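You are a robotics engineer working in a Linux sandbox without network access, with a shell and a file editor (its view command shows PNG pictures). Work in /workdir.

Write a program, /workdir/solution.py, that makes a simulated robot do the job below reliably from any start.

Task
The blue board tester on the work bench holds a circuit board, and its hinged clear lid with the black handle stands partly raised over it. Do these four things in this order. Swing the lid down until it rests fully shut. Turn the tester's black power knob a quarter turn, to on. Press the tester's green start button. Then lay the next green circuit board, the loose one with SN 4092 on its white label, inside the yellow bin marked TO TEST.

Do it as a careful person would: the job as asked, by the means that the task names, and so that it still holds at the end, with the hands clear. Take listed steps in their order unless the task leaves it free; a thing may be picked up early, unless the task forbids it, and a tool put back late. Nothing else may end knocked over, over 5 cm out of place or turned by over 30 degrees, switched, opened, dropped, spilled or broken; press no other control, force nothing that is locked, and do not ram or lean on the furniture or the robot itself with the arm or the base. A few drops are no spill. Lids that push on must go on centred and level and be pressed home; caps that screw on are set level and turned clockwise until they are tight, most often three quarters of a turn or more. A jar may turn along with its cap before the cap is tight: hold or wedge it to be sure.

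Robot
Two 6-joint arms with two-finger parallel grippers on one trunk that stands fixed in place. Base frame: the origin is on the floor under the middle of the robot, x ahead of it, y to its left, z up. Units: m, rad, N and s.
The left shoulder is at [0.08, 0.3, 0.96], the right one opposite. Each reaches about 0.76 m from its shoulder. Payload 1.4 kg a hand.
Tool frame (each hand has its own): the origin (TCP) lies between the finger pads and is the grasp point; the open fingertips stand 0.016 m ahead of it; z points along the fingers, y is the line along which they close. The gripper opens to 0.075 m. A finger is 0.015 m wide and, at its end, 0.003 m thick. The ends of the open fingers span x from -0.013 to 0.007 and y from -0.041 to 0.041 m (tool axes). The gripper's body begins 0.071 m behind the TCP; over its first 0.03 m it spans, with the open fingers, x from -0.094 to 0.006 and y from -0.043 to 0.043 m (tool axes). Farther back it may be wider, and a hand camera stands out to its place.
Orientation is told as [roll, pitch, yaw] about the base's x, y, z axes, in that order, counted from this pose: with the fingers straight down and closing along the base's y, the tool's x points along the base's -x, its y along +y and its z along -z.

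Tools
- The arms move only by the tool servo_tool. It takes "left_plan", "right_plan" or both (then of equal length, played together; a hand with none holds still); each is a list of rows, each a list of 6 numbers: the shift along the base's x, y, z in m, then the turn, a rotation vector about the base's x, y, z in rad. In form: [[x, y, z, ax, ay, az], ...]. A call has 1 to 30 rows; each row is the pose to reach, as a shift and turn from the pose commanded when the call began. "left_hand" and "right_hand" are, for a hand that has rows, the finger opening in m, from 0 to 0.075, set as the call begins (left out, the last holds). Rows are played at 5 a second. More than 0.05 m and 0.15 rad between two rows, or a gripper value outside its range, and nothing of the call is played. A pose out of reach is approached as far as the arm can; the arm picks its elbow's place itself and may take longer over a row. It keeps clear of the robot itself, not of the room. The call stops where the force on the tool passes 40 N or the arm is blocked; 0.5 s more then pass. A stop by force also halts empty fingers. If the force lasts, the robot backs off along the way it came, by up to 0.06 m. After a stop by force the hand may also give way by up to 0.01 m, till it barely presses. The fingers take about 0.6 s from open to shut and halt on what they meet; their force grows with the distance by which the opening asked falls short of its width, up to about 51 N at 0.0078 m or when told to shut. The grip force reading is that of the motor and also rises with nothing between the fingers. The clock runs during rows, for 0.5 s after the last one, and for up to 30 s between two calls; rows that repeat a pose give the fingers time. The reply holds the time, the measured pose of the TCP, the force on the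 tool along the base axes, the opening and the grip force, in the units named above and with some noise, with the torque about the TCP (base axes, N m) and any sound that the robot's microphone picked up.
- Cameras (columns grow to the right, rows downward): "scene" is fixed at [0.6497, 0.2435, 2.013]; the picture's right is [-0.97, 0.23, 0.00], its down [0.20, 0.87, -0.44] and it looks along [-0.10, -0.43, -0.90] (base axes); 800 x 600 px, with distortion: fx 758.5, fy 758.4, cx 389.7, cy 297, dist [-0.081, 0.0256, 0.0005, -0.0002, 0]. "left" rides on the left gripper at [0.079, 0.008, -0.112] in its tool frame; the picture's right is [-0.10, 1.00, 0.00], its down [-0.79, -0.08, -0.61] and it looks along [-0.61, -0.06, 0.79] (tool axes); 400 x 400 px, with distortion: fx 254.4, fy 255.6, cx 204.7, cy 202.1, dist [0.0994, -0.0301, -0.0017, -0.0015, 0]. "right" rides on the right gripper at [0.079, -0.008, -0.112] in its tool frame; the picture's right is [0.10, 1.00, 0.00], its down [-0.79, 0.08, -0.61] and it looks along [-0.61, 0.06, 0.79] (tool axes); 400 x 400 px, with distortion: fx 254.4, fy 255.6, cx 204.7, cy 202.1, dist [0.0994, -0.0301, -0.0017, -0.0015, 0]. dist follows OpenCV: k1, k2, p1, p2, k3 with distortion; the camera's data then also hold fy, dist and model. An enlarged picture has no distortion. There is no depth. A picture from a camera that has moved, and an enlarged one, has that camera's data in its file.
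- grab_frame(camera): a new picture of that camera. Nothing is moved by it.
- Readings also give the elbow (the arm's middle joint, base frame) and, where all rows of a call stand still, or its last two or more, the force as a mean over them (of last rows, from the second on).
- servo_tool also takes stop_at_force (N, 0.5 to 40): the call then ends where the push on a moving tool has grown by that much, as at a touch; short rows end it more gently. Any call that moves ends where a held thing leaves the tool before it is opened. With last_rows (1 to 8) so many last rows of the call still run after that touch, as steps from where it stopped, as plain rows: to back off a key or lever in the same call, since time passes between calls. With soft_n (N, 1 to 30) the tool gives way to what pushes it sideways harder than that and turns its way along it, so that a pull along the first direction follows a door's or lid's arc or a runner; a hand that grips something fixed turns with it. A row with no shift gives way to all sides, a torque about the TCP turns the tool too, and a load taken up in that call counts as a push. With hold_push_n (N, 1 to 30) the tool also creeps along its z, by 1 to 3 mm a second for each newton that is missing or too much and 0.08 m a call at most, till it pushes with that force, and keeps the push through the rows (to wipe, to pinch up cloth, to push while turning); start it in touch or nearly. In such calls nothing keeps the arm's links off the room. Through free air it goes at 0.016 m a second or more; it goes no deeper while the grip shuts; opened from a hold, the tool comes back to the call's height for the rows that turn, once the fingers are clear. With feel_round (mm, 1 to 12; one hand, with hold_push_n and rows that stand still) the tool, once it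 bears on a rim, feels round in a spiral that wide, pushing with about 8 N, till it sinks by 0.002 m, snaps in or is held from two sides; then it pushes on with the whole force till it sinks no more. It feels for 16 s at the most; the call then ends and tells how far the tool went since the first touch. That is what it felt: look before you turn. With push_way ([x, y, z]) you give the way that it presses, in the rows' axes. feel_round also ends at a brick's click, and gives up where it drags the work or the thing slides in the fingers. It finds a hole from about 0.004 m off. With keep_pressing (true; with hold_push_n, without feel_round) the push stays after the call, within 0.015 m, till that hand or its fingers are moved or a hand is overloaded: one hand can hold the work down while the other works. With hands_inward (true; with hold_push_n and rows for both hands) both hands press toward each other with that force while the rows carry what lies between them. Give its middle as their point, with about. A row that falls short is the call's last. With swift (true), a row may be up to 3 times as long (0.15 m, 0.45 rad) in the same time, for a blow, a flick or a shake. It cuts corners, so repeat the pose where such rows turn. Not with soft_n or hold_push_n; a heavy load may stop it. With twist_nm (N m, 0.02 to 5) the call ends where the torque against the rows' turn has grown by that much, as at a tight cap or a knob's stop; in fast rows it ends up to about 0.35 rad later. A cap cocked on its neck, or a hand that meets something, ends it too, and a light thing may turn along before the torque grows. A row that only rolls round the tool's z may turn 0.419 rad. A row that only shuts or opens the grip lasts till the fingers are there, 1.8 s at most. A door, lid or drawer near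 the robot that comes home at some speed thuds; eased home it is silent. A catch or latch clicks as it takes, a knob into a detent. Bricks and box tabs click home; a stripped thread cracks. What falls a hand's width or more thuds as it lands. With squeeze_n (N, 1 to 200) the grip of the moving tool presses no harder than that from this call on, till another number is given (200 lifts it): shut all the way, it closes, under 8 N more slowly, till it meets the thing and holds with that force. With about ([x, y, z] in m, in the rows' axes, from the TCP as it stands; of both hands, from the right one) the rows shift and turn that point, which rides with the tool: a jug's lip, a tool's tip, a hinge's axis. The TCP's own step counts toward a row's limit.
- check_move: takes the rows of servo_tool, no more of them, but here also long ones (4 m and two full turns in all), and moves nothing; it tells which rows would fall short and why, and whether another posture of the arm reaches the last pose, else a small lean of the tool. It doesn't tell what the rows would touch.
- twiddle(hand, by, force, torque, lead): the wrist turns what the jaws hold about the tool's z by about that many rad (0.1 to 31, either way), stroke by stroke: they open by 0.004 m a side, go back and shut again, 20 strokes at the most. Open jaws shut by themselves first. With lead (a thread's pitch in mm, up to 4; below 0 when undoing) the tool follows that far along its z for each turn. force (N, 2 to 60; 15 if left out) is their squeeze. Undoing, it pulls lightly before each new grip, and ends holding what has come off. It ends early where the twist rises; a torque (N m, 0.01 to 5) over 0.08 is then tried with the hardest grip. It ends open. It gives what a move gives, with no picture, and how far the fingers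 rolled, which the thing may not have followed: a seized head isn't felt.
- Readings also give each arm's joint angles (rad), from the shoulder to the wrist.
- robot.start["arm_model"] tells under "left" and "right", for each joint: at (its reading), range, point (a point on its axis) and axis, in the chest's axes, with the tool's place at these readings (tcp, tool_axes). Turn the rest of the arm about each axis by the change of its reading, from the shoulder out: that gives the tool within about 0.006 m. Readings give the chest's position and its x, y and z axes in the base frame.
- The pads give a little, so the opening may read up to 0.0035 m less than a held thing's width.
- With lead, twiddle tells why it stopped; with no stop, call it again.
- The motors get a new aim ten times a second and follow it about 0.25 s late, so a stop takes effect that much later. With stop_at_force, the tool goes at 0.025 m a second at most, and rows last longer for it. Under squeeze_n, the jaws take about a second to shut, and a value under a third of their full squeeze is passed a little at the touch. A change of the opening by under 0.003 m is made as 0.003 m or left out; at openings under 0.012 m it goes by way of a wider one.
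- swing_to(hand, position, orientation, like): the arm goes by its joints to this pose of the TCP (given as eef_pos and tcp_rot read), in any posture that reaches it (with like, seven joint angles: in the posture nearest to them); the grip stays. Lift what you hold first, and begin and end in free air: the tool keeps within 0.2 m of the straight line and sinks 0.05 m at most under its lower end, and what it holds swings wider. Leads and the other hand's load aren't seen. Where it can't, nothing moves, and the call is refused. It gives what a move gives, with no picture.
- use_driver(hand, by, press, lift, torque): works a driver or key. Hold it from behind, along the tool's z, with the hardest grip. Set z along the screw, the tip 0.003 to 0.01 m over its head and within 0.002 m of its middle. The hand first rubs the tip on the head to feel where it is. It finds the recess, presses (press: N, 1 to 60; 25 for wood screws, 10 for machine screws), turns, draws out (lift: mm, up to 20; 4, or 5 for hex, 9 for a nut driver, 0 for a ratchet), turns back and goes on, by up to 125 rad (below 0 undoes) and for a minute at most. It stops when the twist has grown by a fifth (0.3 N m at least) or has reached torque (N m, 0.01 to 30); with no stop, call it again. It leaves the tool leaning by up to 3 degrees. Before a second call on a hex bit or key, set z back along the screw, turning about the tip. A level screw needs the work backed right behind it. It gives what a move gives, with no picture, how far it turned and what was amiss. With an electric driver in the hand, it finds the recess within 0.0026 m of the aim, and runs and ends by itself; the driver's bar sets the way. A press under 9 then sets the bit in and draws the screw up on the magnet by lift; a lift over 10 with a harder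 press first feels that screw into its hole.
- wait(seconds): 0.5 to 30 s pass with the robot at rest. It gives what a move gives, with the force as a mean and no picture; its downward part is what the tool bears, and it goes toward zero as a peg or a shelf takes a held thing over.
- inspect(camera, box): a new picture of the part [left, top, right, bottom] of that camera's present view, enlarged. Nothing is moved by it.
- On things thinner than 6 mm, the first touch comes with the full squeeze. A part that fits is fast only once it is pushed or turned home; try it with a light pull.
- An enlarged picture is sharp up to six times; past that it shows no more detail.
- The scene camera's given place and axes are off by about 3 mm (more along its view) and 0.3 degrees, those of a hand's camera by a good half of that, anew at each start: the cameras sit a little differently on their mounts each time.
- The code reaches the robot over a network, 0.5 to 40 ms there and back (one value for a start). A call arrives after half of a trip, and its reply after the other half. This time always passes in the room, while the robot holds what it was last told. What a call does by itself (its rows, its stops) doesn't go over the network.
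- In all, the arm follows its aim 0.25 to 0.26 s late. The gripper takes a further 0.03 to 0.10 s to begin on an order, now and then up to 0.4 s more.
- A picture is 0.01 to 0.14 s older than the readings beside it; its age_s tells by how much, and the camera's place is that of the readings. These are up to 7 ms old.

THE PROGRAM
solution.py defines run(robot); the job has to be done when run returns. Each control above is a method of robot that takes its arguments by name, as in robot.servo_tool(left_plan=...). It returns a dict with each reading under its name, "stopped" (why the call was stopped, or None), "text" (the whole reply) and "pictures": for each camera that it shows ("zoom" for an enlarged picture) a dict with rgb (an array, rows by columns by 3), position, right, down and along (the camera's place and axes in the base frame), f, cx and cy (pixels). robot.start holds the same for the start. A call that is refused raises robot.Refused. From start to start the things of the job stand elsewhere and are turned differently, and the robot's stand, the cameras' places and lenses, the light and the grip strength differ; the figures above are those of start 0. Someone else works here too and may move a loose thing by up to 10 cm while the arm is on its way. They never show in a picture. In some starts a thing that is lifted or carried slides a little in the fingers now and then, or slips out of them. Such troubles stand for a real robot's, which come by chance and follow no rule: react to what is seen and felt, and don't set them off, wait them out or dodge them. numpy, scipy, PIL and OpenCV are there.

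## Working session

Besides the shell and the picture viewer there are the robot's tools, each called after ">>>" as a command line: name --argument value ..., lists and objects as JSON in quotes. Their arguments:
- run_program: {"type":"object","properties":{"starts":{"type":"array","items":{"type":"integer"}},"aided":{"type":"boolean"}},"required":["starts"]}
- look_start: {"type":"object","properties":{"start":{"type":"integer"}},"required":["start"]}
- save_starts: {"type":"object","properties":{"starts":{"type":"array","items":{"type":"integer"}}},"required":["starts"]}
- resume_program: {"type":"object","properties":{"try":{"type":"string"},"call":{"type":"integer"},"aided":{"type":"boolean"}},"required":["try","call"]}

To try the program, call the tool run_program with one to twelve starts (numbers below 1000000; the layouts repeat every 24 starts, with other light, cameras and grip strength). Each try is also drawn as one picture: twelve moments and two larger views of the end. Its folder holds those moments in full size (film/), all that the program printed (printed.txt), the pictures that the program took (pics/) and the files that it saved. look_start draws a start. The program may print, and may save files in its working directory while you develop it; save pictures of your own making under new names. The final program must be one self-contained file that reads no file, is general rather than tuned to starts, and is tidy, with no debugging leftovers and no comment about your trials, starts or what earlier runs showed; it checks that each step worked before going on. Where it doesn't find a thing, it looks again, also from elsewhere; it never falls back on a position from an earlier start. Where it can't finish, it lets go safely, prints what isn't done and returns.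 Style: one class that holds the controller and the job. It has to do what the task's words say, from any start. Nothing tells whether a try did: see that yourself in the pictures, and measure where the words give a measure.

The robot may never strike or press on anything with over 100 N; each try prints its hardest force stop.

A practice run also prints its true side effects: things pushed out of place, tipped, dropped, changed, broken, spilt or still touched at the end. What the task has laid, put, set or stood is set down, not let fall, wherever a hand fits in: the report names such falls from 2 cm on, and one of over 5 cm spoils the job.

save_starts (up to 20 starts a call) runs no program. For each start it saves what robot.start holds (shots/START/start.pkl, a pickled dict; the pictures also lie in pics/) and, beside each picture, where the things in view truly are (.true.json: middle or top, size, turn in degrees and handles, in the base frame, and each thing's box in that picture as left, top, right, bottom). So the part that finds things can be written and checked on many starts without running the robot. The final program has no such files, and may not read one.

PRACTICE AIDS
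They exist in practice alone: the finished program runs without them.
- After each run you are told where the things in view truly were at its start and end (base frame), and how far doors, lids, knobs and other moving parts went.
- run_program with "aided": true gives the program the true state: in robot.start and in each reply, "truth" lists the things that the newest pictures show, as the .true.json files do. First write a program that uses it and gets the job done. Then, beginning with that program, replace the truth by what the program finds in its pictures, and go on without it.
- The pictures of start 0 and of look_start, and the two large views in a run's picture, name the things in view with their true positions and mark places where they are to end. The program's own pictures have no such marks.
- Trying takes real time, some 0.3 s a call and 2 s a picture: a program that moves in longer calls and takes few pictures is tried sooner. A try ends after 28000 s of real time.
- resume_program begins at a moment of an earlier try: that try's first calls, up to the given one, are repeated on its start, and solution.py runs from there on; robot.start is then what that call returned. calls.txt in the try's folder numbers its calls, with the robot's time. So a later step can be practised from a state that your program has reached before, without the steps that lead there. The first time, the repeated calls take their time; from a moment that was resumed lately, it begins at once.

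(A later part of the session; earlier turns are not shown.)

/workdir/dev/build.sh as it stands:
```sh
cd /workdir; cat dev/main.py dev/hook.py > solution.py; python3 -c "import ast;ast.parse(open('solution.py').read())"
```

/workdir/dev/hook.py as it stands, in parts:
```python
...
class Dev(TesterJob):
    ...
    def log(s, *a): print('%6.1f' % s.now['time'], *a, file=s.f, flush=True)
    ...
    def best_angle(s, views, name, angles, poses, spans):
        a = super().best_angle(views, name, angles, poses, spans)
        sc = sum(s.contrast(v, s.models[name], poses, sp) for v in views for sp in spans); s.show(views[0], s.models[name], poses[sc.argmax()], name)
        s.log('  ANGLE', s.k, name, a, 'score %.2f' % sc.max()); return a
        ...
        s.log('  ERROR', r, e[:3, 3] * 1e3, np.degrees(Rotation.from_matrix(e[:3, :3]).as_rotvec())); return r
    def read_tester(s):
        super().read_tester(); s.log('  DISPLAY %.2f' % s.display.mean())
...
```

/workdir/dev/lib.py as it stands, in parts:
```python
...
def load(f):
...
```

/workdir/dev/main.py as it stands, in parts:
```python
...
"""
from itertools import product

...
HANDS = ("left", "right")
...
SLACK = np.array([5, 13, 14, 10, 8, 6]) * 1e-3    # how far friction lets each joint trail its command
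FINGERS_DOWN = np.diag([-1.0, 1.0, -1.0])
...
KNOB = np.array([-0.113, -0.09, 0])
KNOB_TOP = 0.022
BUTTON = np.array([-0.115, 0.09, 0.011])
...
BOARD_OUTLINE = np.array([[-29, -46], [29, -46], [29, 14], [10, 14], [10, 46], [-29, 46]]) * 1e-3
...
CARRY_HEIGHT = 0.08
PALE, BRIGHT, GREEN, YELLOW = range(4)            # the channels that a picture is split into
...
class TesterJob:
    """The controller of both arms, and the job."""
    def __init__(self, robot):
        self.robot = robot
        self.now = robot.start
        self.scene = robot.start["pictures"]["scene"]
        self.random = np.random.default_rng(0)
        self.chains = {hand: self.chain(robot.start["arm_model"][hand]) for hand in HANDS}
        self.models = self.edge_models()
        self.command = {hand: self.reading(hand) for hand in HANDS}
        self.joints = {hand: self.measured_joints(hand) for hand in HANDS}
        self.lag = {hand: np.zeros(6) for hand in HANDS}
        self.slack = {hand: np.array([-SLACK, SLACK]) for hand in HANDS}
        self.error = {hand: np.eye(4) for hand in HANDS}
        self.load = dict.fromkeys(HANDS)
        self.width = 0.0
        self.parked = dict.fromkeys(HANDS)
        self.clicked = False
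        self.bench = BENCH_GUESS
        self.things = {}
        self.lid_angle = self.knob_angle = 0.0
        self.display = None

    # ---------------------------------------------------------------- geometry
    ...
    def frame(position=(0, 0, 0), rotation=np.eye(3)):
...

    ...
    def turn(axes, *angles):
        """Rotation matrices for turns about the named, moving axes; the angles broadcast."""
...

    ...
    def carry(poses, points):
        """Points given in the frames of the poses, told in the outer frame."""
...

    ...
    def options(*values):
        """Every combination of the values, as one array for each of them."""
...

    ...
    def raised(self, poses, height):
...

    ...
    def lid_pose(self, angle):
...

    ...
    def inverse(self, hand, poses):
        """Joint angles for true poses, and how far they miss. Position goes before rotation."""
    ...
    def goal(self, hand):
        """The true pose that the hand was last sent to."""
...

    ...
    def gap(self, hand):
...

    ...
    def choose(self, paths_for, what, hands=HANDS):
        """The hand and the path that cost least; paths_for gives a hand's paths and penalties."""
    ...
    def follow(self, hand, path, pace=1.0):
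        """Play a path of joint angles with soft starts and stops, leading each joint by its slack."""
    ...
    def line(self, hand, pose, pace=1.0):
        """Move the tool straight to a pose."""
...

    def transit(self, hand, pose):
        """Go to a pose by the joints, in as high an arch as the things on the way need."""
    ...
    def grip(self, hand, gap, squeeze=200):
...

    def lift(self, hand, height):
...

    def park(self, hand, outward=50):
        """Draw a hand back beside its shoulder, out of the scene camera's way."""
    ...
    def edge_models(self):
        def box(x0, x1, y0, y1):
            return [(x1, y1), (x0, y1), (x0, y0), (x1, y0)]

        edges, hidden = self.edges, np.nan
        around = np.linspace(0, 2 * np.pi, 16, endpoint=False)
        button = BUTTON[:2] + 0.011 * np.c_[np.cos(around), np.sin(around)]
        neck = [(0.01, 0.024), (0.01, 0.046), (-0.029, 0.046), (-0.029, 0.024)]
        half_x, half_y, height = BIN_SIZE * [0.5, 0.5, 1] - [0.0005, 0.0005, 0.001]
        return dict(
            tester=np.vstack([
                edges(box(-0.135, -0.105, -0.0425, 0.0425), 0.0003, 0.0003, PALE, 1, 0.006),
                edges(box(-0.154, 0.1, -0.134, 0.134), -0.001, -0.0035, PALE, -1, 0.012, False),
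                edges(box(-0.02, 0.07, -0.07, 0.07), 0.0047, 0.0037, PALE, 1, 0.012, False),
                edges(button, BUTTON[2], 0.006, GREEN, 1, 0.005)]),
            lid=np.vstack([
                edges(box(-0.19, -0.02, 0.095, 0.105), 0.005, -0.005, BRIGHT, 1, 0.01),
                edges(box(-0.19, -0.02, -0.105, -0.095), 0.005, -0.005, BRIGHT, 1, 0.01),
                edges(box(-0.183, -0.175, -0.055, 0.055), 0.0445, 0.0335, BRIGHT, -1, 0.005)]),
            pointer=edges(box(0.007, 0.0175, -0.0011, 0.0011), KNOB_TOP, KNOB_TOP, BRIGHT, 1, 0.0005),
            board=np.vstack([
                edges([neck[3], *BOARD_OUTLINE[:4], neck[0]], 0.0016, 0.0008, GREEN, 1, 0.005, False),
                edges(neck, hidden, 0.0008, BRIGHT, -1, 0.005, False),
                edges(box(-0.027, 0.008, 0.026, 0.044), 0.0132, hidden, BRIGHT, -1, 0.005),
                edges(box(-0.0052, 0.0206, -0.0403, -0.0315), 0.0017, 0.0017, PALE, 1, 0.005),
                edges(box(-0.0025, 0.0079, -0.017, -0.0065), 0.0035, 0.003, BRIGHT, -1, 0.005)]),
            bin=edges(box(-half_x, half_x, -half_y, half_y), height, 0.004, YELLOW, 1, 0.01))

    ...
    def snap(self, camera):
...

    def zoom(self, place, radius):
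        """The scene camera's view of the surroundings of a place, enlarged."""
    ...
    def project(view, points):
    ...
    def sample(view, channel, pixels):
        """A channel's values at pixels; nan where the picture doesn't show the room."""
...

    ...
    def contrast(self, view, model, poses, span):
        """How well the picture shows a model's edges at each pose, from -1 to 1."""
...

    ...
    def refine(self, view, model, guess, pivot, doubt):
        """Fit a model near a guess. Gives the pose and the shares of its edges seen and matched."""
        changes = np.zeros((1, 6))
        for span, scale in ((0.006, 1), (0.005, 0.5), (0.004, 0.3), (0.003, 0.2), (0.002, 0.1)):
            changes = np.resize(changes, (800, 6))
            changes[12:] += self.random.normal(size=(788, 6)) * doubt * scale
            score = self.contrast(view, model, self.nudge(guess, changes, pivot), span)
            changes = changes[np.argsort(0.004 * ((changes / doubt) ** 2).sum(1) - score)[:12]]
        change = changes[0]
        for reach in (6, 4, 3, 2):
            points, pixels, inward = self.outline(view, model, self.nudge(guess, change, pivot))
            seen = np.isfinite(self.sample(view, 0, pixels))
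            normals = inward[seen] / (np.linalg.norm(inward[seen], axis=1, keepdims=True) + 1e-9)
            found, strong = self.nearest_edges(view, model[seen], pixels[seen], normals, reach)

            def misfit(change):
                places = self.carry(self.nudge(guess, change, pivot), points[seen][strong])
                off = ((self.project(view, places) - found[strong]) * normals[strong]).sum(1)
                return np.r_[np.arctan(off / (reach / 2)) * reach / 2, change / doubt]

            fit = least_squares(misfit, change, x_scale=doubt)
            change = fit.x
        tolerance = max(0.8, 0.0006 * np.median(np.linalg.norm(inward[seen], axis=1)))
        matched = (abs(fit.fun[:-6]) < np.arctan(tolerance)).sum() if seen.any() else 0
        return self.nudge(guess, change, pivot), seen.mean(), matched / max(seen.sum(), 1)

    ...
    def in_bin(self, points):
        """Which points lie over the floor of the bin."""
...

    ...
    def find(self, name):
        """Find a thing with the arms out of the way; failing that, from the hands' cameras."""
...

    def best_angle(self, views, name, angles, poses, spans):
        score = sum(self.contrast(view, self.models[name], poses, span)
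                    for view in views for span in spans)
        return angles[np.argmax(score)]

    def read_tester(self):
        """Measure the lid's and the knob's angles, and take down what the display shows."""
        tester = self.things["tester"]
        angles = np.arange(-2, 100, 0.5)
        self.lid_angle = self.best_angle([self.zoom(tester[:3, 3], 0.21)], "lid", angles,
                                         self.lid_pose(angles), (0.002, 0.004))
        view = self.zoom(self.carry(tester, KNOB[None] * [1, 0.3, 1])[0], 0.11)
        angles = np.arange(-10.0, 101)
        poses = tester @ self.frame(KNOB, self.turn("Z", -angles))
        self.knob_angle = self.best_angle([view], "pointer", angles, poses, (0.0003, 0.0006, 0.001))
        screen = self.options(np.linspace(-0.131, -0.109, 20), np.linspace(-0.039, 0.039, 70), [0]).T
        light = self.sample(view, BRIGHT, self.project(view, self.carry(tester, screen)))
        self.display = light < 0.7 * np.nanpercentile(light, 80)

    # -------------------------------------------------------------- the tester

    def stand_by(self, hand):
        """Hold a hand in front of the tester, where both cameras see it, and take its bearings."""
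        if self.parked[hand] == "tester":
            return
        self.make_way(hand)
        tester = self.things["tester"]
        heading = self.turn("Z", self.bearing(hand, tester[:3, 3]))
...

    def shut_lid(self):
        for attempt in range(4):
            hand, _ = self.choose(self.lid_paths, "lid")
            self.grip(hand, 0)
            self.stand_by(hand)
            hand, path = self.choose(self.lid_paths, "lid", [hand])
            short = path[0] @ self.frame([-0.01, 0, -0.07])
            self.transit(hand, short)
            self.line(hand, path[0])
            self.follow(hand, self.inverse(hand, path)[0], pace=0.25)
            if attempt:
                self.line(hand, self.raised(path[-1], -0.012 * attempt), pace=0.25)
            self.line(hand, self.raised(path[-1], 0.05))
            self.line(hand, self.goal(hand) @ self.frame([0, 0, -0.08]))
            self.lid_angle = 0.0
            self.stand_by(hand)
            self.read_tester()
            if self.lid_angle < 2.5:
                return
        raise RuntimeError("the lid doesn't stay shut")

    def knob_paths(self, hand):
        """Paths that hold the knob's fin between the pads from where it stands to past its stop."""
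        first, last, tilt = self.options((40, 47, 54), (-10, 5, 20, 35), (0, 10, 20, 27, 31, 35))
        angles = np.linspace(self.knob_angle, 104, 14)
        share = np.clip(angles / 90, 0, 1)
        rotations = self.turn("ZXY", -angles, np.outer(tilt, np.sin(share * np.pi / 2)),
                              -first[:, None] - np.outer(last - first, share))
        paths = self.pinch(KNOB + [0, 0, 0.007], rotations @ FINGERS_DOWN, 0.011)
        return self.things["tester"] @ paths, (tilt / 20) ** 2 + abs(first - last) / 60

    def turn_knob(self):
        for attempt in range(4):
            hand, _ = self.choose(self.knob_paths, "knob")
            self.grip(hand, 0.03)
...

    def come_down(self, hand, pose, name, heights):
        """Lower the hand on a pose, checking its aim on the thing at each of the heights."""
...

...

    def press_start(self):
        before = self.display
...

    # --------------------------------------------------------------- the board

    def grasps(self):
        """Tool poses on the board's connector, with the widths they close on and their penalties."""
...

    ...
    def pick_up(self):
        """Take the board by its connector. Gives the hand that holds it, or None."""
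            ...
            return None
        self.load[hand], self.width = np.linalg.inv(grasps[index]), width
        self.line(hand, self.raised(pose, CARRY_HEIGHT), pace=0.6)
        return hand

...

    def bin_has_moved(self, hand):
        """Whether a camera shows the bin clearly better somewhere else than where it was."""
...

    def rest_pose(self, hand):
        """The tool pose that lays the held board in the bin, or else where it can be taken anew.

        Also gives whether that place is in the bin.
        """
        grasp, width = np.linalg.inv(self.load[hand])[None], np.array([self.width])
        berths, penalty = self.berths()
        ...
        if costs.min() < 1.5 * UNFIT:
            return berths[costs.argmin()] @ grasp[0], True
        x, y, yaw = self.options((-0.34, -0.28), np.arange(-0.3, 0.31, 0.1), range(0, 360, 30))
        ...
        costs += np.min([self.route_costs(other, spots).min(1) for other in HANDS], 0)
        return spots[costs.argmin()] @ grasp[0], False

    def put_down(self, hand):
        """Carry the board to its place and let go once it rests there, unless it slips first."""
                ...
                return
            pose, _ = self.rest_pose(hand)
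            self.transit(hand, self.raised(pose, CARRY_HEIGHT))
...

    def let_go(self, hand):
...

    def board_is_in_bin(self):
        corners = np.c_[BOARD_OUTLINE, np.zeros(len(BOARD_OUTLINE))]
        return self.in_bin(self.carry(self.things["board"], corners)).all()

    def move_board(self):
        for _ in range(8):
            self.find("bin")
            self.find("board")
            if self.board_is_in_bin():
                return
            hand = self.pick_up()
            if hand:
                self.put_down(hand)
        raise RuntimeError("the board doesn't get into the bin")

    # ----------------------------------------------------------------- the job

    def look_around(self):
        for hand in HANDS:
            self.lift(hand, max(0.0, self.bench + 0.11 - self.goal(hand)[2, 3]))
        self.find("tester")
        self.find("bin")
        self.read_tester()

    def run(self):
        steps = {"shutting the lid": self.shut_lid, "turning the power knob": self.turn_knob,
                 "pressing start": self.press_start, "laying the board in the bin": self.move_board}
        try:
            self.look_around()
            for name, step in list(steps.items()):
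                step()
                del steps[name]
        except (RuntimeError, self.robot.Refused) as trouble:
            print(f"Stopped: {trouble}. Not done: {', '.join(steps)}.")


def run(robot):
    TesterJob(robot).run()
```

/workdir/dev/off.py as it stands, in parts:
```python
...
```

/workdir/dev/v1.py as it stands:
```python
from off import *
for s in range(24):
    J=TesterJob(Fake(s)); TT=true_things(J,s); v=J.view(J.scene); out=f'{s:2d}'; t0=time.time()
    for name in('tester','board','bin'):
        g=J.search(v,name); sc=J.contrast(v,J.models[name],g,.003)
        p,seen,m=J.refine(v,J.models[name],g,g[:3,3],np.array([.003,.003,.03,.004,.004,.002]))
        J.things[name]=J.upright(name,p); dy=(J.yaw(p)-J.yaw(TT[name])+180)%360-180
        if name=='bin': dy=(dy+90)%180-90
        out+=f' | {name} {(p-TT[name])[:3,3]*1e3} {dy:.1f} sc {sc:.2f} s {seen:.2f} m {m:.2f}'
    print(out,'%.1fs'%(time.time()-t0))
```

View /workdir/dev/m.png

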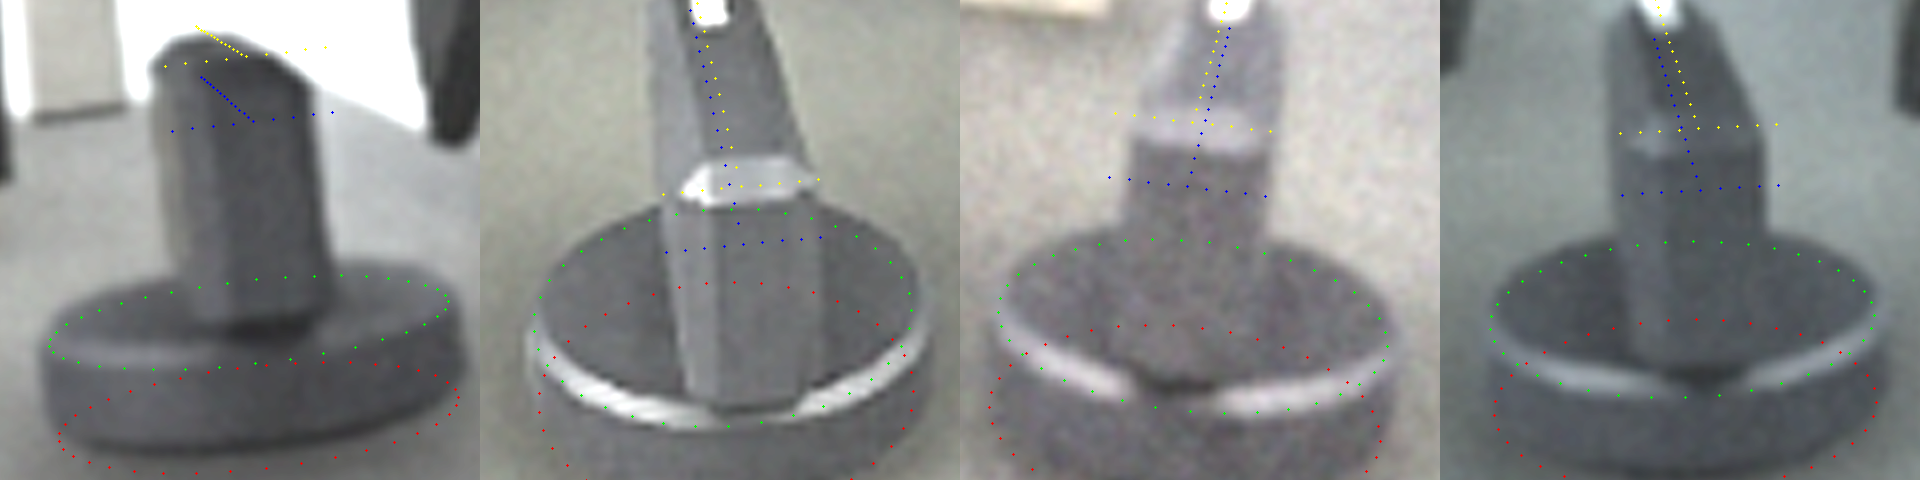

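```bash
cd /workdir; cat > dev/ed.py <<'EOF'
class Ed:
    def __init__(s,f='/workdir/dev/main.py'): s.f=f; s.s=open(f).read()
    def sub(s,a,b):
        assert s.s.count(a)==1,(s.s.count(a),a); s.s=s.s.replace(a,b)
    def between(s,a,b,new):
        assert s.s.count(a)==1,(s.s.count(a),a); i=s.s.index(a); j=s.s.index(b,i) if b else len(s.s); s.s=s.s[:i]+new+s.s[j:]
    def save(s): open(s.f,'w').write(s.s)
EOF
python3 - <<'EOF'
import sys; sys.path.insert(0,'dev')
from ed import Ed
e=Ed()
e.sub("KNOB_TOP = 0.022","KNOB_TOP = 0.026\nFIN_WIDTH = 0.011")
e.sub('''        self.width = 0.0
''','''        self.width = 0.0
        self.taken_at = None
''')
e.sub('''        self.display = None
''','''        self.knob_grip = 0.0115
        self.display = self.idle_display = None
        self.latched = self.pressed = False
''')
e.sub('''        tolerance = max(0.8, 0.0006 * np.median(np.linalg.norm(inward[seen], axis=1)))
        matched = (abs(fit.fun[:-6]) < np.arctan(tolerance)).sum() if seen.any() else 0
''','''        tolerance = np.maximum(0.8, 0.0006 * np.linalg.norm(inward[seen][strong], axis=1))
        matched = (abs(fit.fun[:-6]) < np.arctan(tolerance)).sum()
''')
e.between('    def best_angle(','    # -------------------------------------------------------------- the tester','''    def best_angle(self, views, name, angles, poses, spans):
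        """The angle at which a part suits the views best; the poses' last axis runs over them."""
        score = sum(self.contrast(view, self.models[name], poses, span)
                    for view in views for span in spans)
        return angles[np.argmax(score) % len(angles)]

    def read_panel(self):
        """Measure the knob's angle, and take down which parts of the display are dark."""
        tester = self.things["tester"]
        view = self.zoom(self.carry(tester, KNOB[None] * [1, 0.3, 1])[0], 0.11)
        angles, steps = np.arange(-6.0, 97, 2), np.linspace(-0.003, 0.003, 9)
        places = KNOB + self.options(steps, steps, [0]).T[:, None]
        poses = tester @ self.frame(places, self.turn("Z", -angles))
        self.knob_angle = self.best_angle([view], "pointer", angles, poses, (0.0003, 0.0006, 0.001))
        screen = self.options(np.linspace(-0.131, -0.109, 20), np.linspace(-0.039, 0.039, 70), [0]).T
        light = self.sample(view, BRIGHT, self.project(view, self.carry(tester, screen)))
        self.display = light < 0.7 * np.nanpercentile(light, 80)

''')
e.between('    def shut_lid(','    def knob_paths(','''    def lid_is_shut(self):
        views = [self.zoom(self.things["tester"][:3, 3], 0.21)]
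        views += [self.snap(hand) for hand in HANDS if self.parked[hand] == "tester"]
        angles = np.arange(-2, 100, 0.5)
        angle = self.best_angle(views, "lid", angles, self.lid_pose(angles), (0.002, 0.004))
        self.lid_angle = 0.0 if angle < (5 if self.latched else 2) else angle
        return self.lid_angle == 0

    def shut_lid(self, attempt):
        hand, _ = self.choose(self.lid_paths, "lid")
        self.grip(hand, 0)
        self.stand_by(hand)
        hand, path = self.choose(self.lid_paths, "lid", [hand])
        self.transit(hand, path[0] @ self.frame([-0.01, 0, -0.07]))
        self.line(hand, path[0])
        self.clicked = False
        self.follow(hand, self.inverse(hand, path)[0], pace=0.3)
        if not self.clicked:
            self.line(hand, self.raised(path[-1], -0.01 * (attempt + 1)), pace=0.3)
        self.latched = self.clicked
        self.line(hand, self.raised(path[-1], 0.05))
        self.line(hand, self.goal(hand) @ self.frame([0, 0, -0.08]))
        self.lid_angle = 0.0
        self.stand_by(hand)

''')
e.sub("KNOB + [0, 0, 0.007], rotations @ FINGERS_DOWN, 0.011)","KNOB + [0, 0, self.knob_grip], rotations @ FINGERS_DOWN, FIN_WIDTH)")
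e.between('    def turn_knob(','    def come_down(','''    def power_is_on(self):
        self.read_panel()
        return self.knob_angle > 83 and self.display.mean() > 0.03

    def turn_knob(self, attempt):
        hand, _ = self.choose(self.knob_paths, "knob")
        self.grip(hand, 0.028)
        self.stand_by(hand)
        hand, path = self.choose(self.knob_paths, "knob", [hand])
        self.come_down(hand, path[0], "tester", (0.05, 0.025))
        self.grip(hand, 0, squeeze=15 + 5 * attempt)
        if abs(self.gap(hand) - FIN_WIDTH) < 0.006:
            joints = self.inverse(hand, path)[0]
            turning = self.follow(hand, joints[:9], pace=0.6)
            self.clicked = False
            for step in joints[9:]:
                turning = turning and not self.clicked and self.follow(hand, step)
        else:                                     # on the knob's skirt, or over its fin
            self.knob_grip += 0.003 * np.sign(self.gap(hand) - FIN_WIDTH)
        self.grip(hand, 0.028)
        self.lift(hand, 0.05)
        self.stand_by(hand)

''')
e.between('    def press_start(','    # --------------------------------------------------------------- the board','''    def test_has_started(self):
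        self.read_panel()
        if self.idle_display is None:
            self.idle_display = self.display
        return self.pressed or (self.display != self.idle_display).mean() > 0.1

    def press_start(self, attempt):
        hand, _ = self.choose(self.button_paths, "button")
        self.grip(hand, 0, squeeze=20)
        self.stand_by(hand)
        hand, path = self.choose(self.button_paths, "button", [hand])
        self.come_down(hand, path[0], "tester", (0.06, 0.035))
        self.clicked = False
        for depth in np.arange(0.012, 0.045 + 0.008 * attempt, 0.008):
            if not self.line(hand, self.raised(path[0], -depth), pace=0.4) or self.clicked:
                break
        self.pressed = self.clicked
        self.line(hand, path[1])
        self.stand_by(hand)

''')
e.sub('''        self.load[hand], self.width = np.linalg.inv(grasps[index]), width
''','''        self.load[hand], self.width, self.taken_at = np.linalg.inv(grasps[index]), width, pose
''')
e.sub('''        """The tool pose that lays the held board in the bin, or else where it can be taken anew.

        Also gives whether that place is in the bin.
        """
''','''        """The tool pose that lays the held board in the bin, or else where it can be taken anew."""
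''')
e.sub("@ grasp[0], True","@ grasp[0]"); e.sub("@ grasp[0], False","@ grasp[0]")
e.s=e.s.replace("pose, _ = self.rest_pose(hand)","pose = self.rest_pose(hand)")
e.between('    def board_is_in_bin(',None,'''    def board_is_in_bin(self):
        self.find("bin")
        self.find("board")
        corners = np.c_[BOARD_OUTLINE, np.zeros(len(BOARD_OUTLINE))]
        return self.in_bin(self.carry(self.things["board"], corners)).all()

    def move_board(self, _):
        hand = self.pick_up()
        if hand:
            self.put_down(hand)

    # ----------------------------------------------------------------- the job

    def look_around(self, _):
        for hand in HANDS:
            self.lift(hand, max(0.0, self.bench + 0.11 - self.goal(hand)[2, 3]))
        self.find("tester")
        self.find("bin")

    def withdraw(self):
        """Put back what is held, let go, and draw the hands back."""
        for hand in HANDS:
            with suppress(RuntimeError, self.robot.Refused):
                if self.load[hand] is not None:
                    self.transit(hand, self.raised(self.taken_at, CARRY_HEIGHT))
                    self.line(hand, self.raised(self.taken_at, -0.005), pace=0.4)
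                    self.let_go(hand)
                elif not self.parked[hand]:
                    self.grip(hand, min(self.gap(hand) + 0.012, 0.075))
                    self.lift(hand, 0.05)
                self.park(hand)

    def achieve(self, action, is_done, tries):
        """Repeat an action until it is seen to have worked. False if it never is."""
        for attempt in range(tries + 1):
            try:
                if is_done():
                    return True
                if attempt < tries:
                    action(attempt)
            except (RuntimeError, self.robot.Refused) as trouble:
                print(f"Trouble: {trouble}.")
                self.withdraw()
        return False

    def run(self):
        steps = [("find the tester and the bin", self.look_around, lambda: "bin" in self.things, 2),
                 ("shut the lid", self.shut_lid, self.lid_is_shut, 4),
                 ("turn the power knob on", self.turn_knob, self.power_is_on, 5),
                 ("press the start button", self.press_start, self.test_has_started, 3),
                 ("lay the board in the bin", self.move_board, self.board_is_in_bin, 8)]
        while steps and self.achieve(*steps[0][1:]):
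            steps.pop(0)
        if steps:
            self.withdraw()
            print("Not done: " + "; ".join(step[0] for step in steps) + ".")


def run(robot):
    TesterJob(robot).run()
''')
e.sub("from itertools import product","from contextlib import suppress\nfrom itertools import product")
e.sub("BIN_SIZE * [0.5, 0.5, 1] - [0.0005, 0.0005, 0.001]","BIN_SIZE * [0.5, 0.5, 1]")
e.sub("height, 0.004, YELLOW","height, 0.001, YELLOW")
e.save()
h=Ed('/workdir/dev/hook.py')
h.sub("poses[sc.argmax()]","poses.reshape(-1,4,4)[sc.argmax()]")
h.between("    def read_tester(s):","    def bin_has_moved","""    def read_panel(s):
        super().read_panel(); s.log('  DISPLAY %.2f' % s.display.mean(), '' if s.idle_display is None else 'changed %.2f' % (s.display != s.idle_display).mean())
    def settle(s, hand, tolerance=0.002):
        super().settle(hand, tolerance); s.log('  SLACK', (s.slack[hand] * 1e3).round().astype(int).tolist())
""")
h.save()
EOF
bash dev/build.sh; cd dev; python3 p1.py | head -5; python3 v1.py 2>&1 | tail -8
```

```text
 3 -0.25 | lid r 0.8 [100  70   0  24] elbow 0.68 | knob r 3.8 [47 20 35] elbow 0.83 | btn r 3.1 [50] elbow 0.66 0.4s
 0 -0.20 | lid r 0.9 [100  70   0  24] elbow 0.59 | knob r 3.9 [54  5 31] elbow 0.61 | btn r 2.2 [55] elbow 0.84 0.4s
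 2 -0.15 | lid r 1.3 [105  70   0  24] elbow 0.62 | knob r 4.2 [54  5 31] elbow 0.56 | btn r 3.7 [55] elbow 0.60 0.4s
11 -0.10 | lid r 2.0 [110  70   0  24] elbow 0.50 | knob r 5.5 [54  5 35] elbow 0.63 | btn l 3.3 [60] elbow 0.52 0.4s
 1 0.15 | lid l 1.3 [105  70   0  24] elbow 0.62 | knob l 6.0 [54 35 35] elbow 0.35 | btn l 1.6 [50] elbow 0.84 0.4s
                   ~~~~~~~~~^^^^^^^^
  File "/workdir/dev/main.py", line 597, in upright
    if name == "board" and self.in_bin(pose[None, :3, 3])[0]:
                           ~~~~~~~~~~~^^^^^^^^^^^^^^^^^^^
  File "/workdir/dev/main.py", line 591, in in_bin
    local = self.carry(np.linalg.inv(self.things["bin"]), points)
                                     ~~~~~~~~~~~^^^^^^^
KeyError: 'bin'
```

>>> run_program --starts '[11,15,17,1,22,2]' --aided true

```text
start 11: the program ran to its end; ended at 227 s after 126 calls; force stops 0; side effects: none; picture: runs/013_start11/film.png
truly, at the start (base frame, m): tester lid middle [0.812, -0.1, 1.056], turned to 35.0 degrees (shut 0.0, open 100.0); tester power switch middle [0.647, -0.19, 0.966], turned to 0.0 degrees (shut 0.0, open 90.0); green start button middle [0.645, -0.01, 0.961], slid to -0.0 (shut 0.0, open 0.004); circuit board middle [0.517, 0.13, 0.887], turned -165.0 degrees; test bin top [0.472, -0.115, 0.884], turned -115.0 degrees; to test bin middle [0.472, -0.115, 0.91], turned -115.0 degrees; passed bin middle [0.68, 0.4, 0.91], turned -180.0 degrees; circuit board middle [0.668, -0.448, 0.918], turned 179.0 degrees; yellow read button middle [0.745, 0.272, 0.914], slid to -0.0 (shut 0.0, open 0.004)
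truly, at the end (base frame, m): tester lid middle [0.793, -0.1, 0.998], turned to 0.0 degrees (shut 0.0, open 100.0); tester power switch middle [0.647, -0.19, 0.966], turned to 90.0 degrees (shut 0.0, open 90.0); green start button middle [0.645, -0.01, 0.961], slid to -0.0 (shut 0.0, open 0.004); circuit board middle [0.473, -0.116, 0.891], turned 154.0 degrees; test bin top [0.472, -0.115, 0.884], turned -115.0 degrees
truly, parts that move: tester lid turns from 0 (shut) to 100 (open) degrees: 35 at the start, -0 to 35 on the way, 0 at the end; tester power switch turns from 0 (shut) to 90 (open) degrees: 0 at the start, 0 to 90 on the way, 90 at the end; green start button slides from 0 (shut) to 4 (open) mm: -0 at the start, -0 to 3.8 on the way, -0 at the end; yellow read button slides from 0 (shut) to 4 (open) mm: -0 at the start, -0 to -0 on the way, -0 at the end
sim 226 s real 350 s

start 15: the program ran to its end; ended at 165 s after 97 calls; force stops 0; side effects: none; picture: runs/013_start15/film.png
truly, at the start (base frame, m): tester lid middle [0.812, -0.25, 1.056], turned to 35.0 degrees (shut 0.0, open 100.0); tester power switch middle [0.647, -0.34, 0.966], turned to 0.0 degrees (shut 0.0, open 90.0); green start button middle [0.645, -0.16, 0.961], slid to -0.0 (shut 0.0, open 0.004); circuit board middle [0.443, 0.059, 0.887], turned -39.0 degrees; test bin top [0.529, -0.344, 0.884], turned 98.0 degrees; to test bin middle [0.529, -0.344, 0.91], turned 98.0 degrees; passed bin middle [0.68, 0.25, 0.91], turned -180.0 degrees; rework bin middle [0.68, 0.385, 0.91], turned -180.0 degrees
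truly, at the end (base frame, m): tester lid middle [0.793, -0.25, 0.998], turned to 0.0 degrees (shut 0.0, open 100.0); tester power switch middle [0.647, -0.34, 0.966], turned to 90.0 degrees (shut 0.0, open 90.0); green start button middle [0.645, -0.16, 0.961], slid to -0.0 (shut 0.0, open 0.004); circuit board middle [0.541, -0.369, 0.891], turned -82.0 degrees; test bin top [0.529, -0.344, 0.884], turned 98.0 degrees; to test bin middle [0.529, -0.344, 0.91], turned 98.0 degrees
truly, parts that move: tester lid turns from 0 (shut) to 100 (open) degrees: 35 at the start, -0 to 35 on the way, 0 at the end; tester power switch turns from 0 (shut) to 90 (open) degrees: 0 at the start, 0 to 90 on the way, 90 at the end; green start button slides from 0 (shut) to 4 (open) mm: -0 at the start, -0 to 2.8 on the way, -0 at the end; yellow read button slides from 0 (shut) to 4 (open) mm: -0 at the start, -0 to -0 on the way, -0 at the end
sim 164 s real 273 s

start 17: the program ran to its end; ended at 162 s after 95 calls; force stops 0; side effects: none; picture: runs/013_start17/film.png
truly, at the start (base frame, m): tester lid middle [0.812, -0.25, 1.056], turned to 35.0 degrees (shut 0.0, open 100.0); tester power switch middle [0.647, -0.34, 0.966], turned to 0.0 degrees (shut 0.0, open 90.0); green start button middle [0.645, -0.16, 0.961], slid to -0.0 (shut 0.0, open 0.004); circuit board middle [0.519, 0.053, 0.887], turned -138.0 degrees; test bin top [0.536, -0.167, 0.884], turned 94.0 degrees; to test bin middle [0.536, -0.167, 0.91], turned 94.0 degrees; passed bin middle [0.68, 0.25, 0.91], turned -180.0 degrees; rework bin middle [0.68, 0.385, 0.91], turned -180.0 degrees
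truly, at the end (base frame, m): tester lid middle [0.793, -0.25, 0.998], turned to 0.0 degrees (shut 0.0, open 100.0); tester power switch middle [0.647, -0.34, 0.966], turned to 90.0 degrees (shut 0.0, open 90.0); green start button middle [0.645, -0.16, 0.961], slid to -0.0 (shut 0.0, open 0.004); circuit board middle [0.556, -0.152, 0.891], turned -177.0 degrees; test bin top [0.536, -0.167, 0.884], turned 94.0 degrees
truly, parts that move: tester lid turns from 0 (shut) to 100 (open) degrees: 35 at the start, -0 to 35 on the way, 0 at the end; tester power switch turns from 0 (shut) to 90 (open) degrees: 0 at the start, 0 to 90 on the way, 90 at the end; green start button slides from 0 (shut) to 4 (open) mm: -0 at the start, -0 to 2.6 on the way, -0 at the end; yellow read button slides from 0 (shut) to 4 (open) mm: -0 at the start, -0 to -0 on the way, -0 at the end
sim 161 s real 260 s

start 1: the program ran to its end; ended at 168 s after 96 calls; force stops 0; side effects: none; picture: runs/013_start1/film.png
truly, at the start (base frame, m): tester lid middle [0.812, 0.15, 1.056], turned to 35.0 degrees (shut 0.0, open 100.0); tester power switch middle [0.647, 0.06, 0.966], turned to 0.0 degrees (shut 0.0, open 90.0); green start button middle [0.645, 0.24, 0.961], slid to -0.0 (shut 0.0, open 0.004); circuit board middle [0.473, 0.091, 0.887], turned 18.0 degrees; test bin top [0.446, -0.207, 0.884], turned -22.0 degrees; to test bin middle [0.446, -0.207, 0.91], turned -22.0 degrees; circuit board middle [0.668, -0.422, 0.918], turned -180.0 degrees; circuit board middle [0.668, -0.31, 0.918], turned 180.0 degrees; circuit board middle [0.668, -0.534, 0.918], turned -180.0 degrees; circuit board middle [0.668, -0.198, 0.918], turned 179.0 degrees
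truly, at the end (base frame, m): tester lid middle [0.793, 0.15, 0.998], turned to -0.0 degrees (shut 0.0, open 100.0); tester power switch middle [0.647, 0.06, 0.966], turned to 90.0 degrees (shut 0.0, open 90.0); green start button middle [0.645, 0.24, 0.961], slid to -0.0 (shut 0.0, open 0.004); circuit board middle [0.467, -0.206, 0.891], turned 64.0 degrees; test bin top [0.446, -0.207, 0.884], turned -22.0 degrees; white near button middle [0.394, -0.73, 0.904], slid to -0.0 (shut 0.0, open 0.004); to test bin middle [0.446, -0.207, 0.91], turned -22.0 degrees; drive switch middle [0.495, -0.735, 0.909], turned to 0.0 degrees (shut 0.0, open 90.0)
truly, parts that move: tester lid turns from 0 (shut) to 100 (open) degrees: 35 at the start, -0 to 35 on the way, -0 at the end; tester power switch turns from 0 (shut) to 90 (open) degrees: 0 at the start, 0 to 90 on the way, 90 at the end; green start button slides from 0 (shut) to 4 (open) mm: -0 at the start, -0 to 3.6 on the way, -0 at the end; white near button slides from 0 (shut) to 4 (open) mm: -0 at the start, -0 to -0 on the way, -0 at the end; drive switch turns from 0 (shut) to 90 (open) degrees: 0 at the start, 0 to 0 on the way, 0 at the end
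sim 167 s real 274 s

start 22: the program ran to its end; ended at 157 s after 90 calls; force stops 0; side effects: none; picture: runs/013_start22/film.png
truly, at the start (base frame, m): tester lid middle [0.812, -0.25, 1.056], turned to 35.0 degrees (shut 0.0, open 100.0); tester power switch middle [0.647, -0.34, 0.966], turned to 0.0 degrees (shut 0.0, open 90.0); green start button middle [0.645, -0.16, 0.961], slid to -0.0 (shut 0.0, open 0.004); circuit board middle [0.51, 0.019, 0.887], turned 136.0 degrees; test bin top [0.507, -0.23, 0.884], turned -6.0 degrees; to test bin middle [0.507, -0.23, 0.91], turned -6.0 degrees; passed bin middle [0.68, 0.25, 0.91], turned -180.0 degrees; rework bin middle [0.68, 0.385, 0.91], turned -180.0 degrees
truly, at the end (base frame, m): tester lid middle [0.793, -0.25, 0.998], turned to -0.0 degrees (shut 0.0, open 100.0); tester power switch middle [0.647, -0.34, 0.966], turned to 89.8 degrees (shut 0.0, open 90.0); green start button middle [0.645, -0.16, 0.961], slid to -0.0 (shut 0.0, open 0.004); circuit board middle [0.506, -0.227, 0.891], turned 73.0 degrees; test bin top [0.507, -0.23, 0.884], turned -6.0 degrees; to test bin middle [0.507, -0.23, 0.91], turned -6.0 degrees
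truly, parts that move: tester lid turns from 0 (shut) to 100 (open) degrees: 35 at the start, -0 to 35 on the way, -0 at the end; tester power switch turns from 0 (shut) to 90 (open) degrees: 0 at the start, 0 to 89.8 on the way, 89.8 at the end; green start button slides from 0 (shut) to 4 (open) mm: -0 at the start, -0 to 2.2 on the way, -0 at the end; yellow read button slides from 0 (shut) to 4 (open) mm: -0 at the start, -0 to -0 on the way, -0 at the end
sim 156 s real 240 s

start 2: the program ran to its end; ended at 189 s after 106 calls; force stops 0; side effects: none; picture: runs/013_start2/film.png
truly, at the start (base frame, m): tester lid middle [0.812, -0.15, 1.056], turned to 35.0 degrees (shut 0.0, open 100.0); tester power switch middle [0.647, -0.24, 0.966], turned to 0.0 degrees (shut 0.0, open 90.0); green start button middle [0.645, -0.06, 0.961], slid to -0.0 (shut 0.0, open 0.004); circuit board middle [0.464, 0.135, 0.887], turned -140.0 degrees; test bin top [0.447, -0.153, 0.884], turned 14.0 degrees; to test bin middle [0.447, -0.153, 0.91], turned 14.0 degrees; passed bin middle [0.68, 0.35, 0.91], turned -180.0 degrees; circuit board middle [0.668, -0.498, 0.918], turned 179.0 degrees; yellow read button middle [0.745, 0.222, 0.914], slid to -0.0 (shut 0.0, open 0.004); rework bin middle [0.68, 0.485, 0.91], turned -180.0 degrees
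truly, at the end (base frame, m): tester lid middle [0.793, -0.15, 0.998], turned to -0.0 degrees (shut 0.0, open 100.0); tester power switch middle [0.647, -0.24, 0.966], turned to 90.0 degrees (shut 0.0, open 90.0); green start button middle [0.645, -0.06, 0.961], slid to -0.0 (shut 0.0, open 0.004); circuit board middle [0.456, -0.153, 0.891], turned -77.0 degrees; test bin top [0.447, -0.153, 0.884], turned 14.0 degrees; to test bin middle [0.447, -0.153, 0.91], turned 14.0 degrees
truly, parts that move: tester lid turns from 0 (shut) to 100 (open) degrees: 35 at the start, 0 to 35 on the way, -0 at the end; tester power switch turns from 0 (shut) to 90 (open) degrees: 0 at the start, 0 to 90 on the way, 90 at the end; green start button slides from 0 (shut) to 4 (open) mm: -0 at the start, -0 to 3 on the way, -0 at the end; yellow read button slides from 0 (shut) to 4 (open) mm: -0 at the start, -0 to -0 on the way, -0 at the end
sim 188 s real 311 s
```

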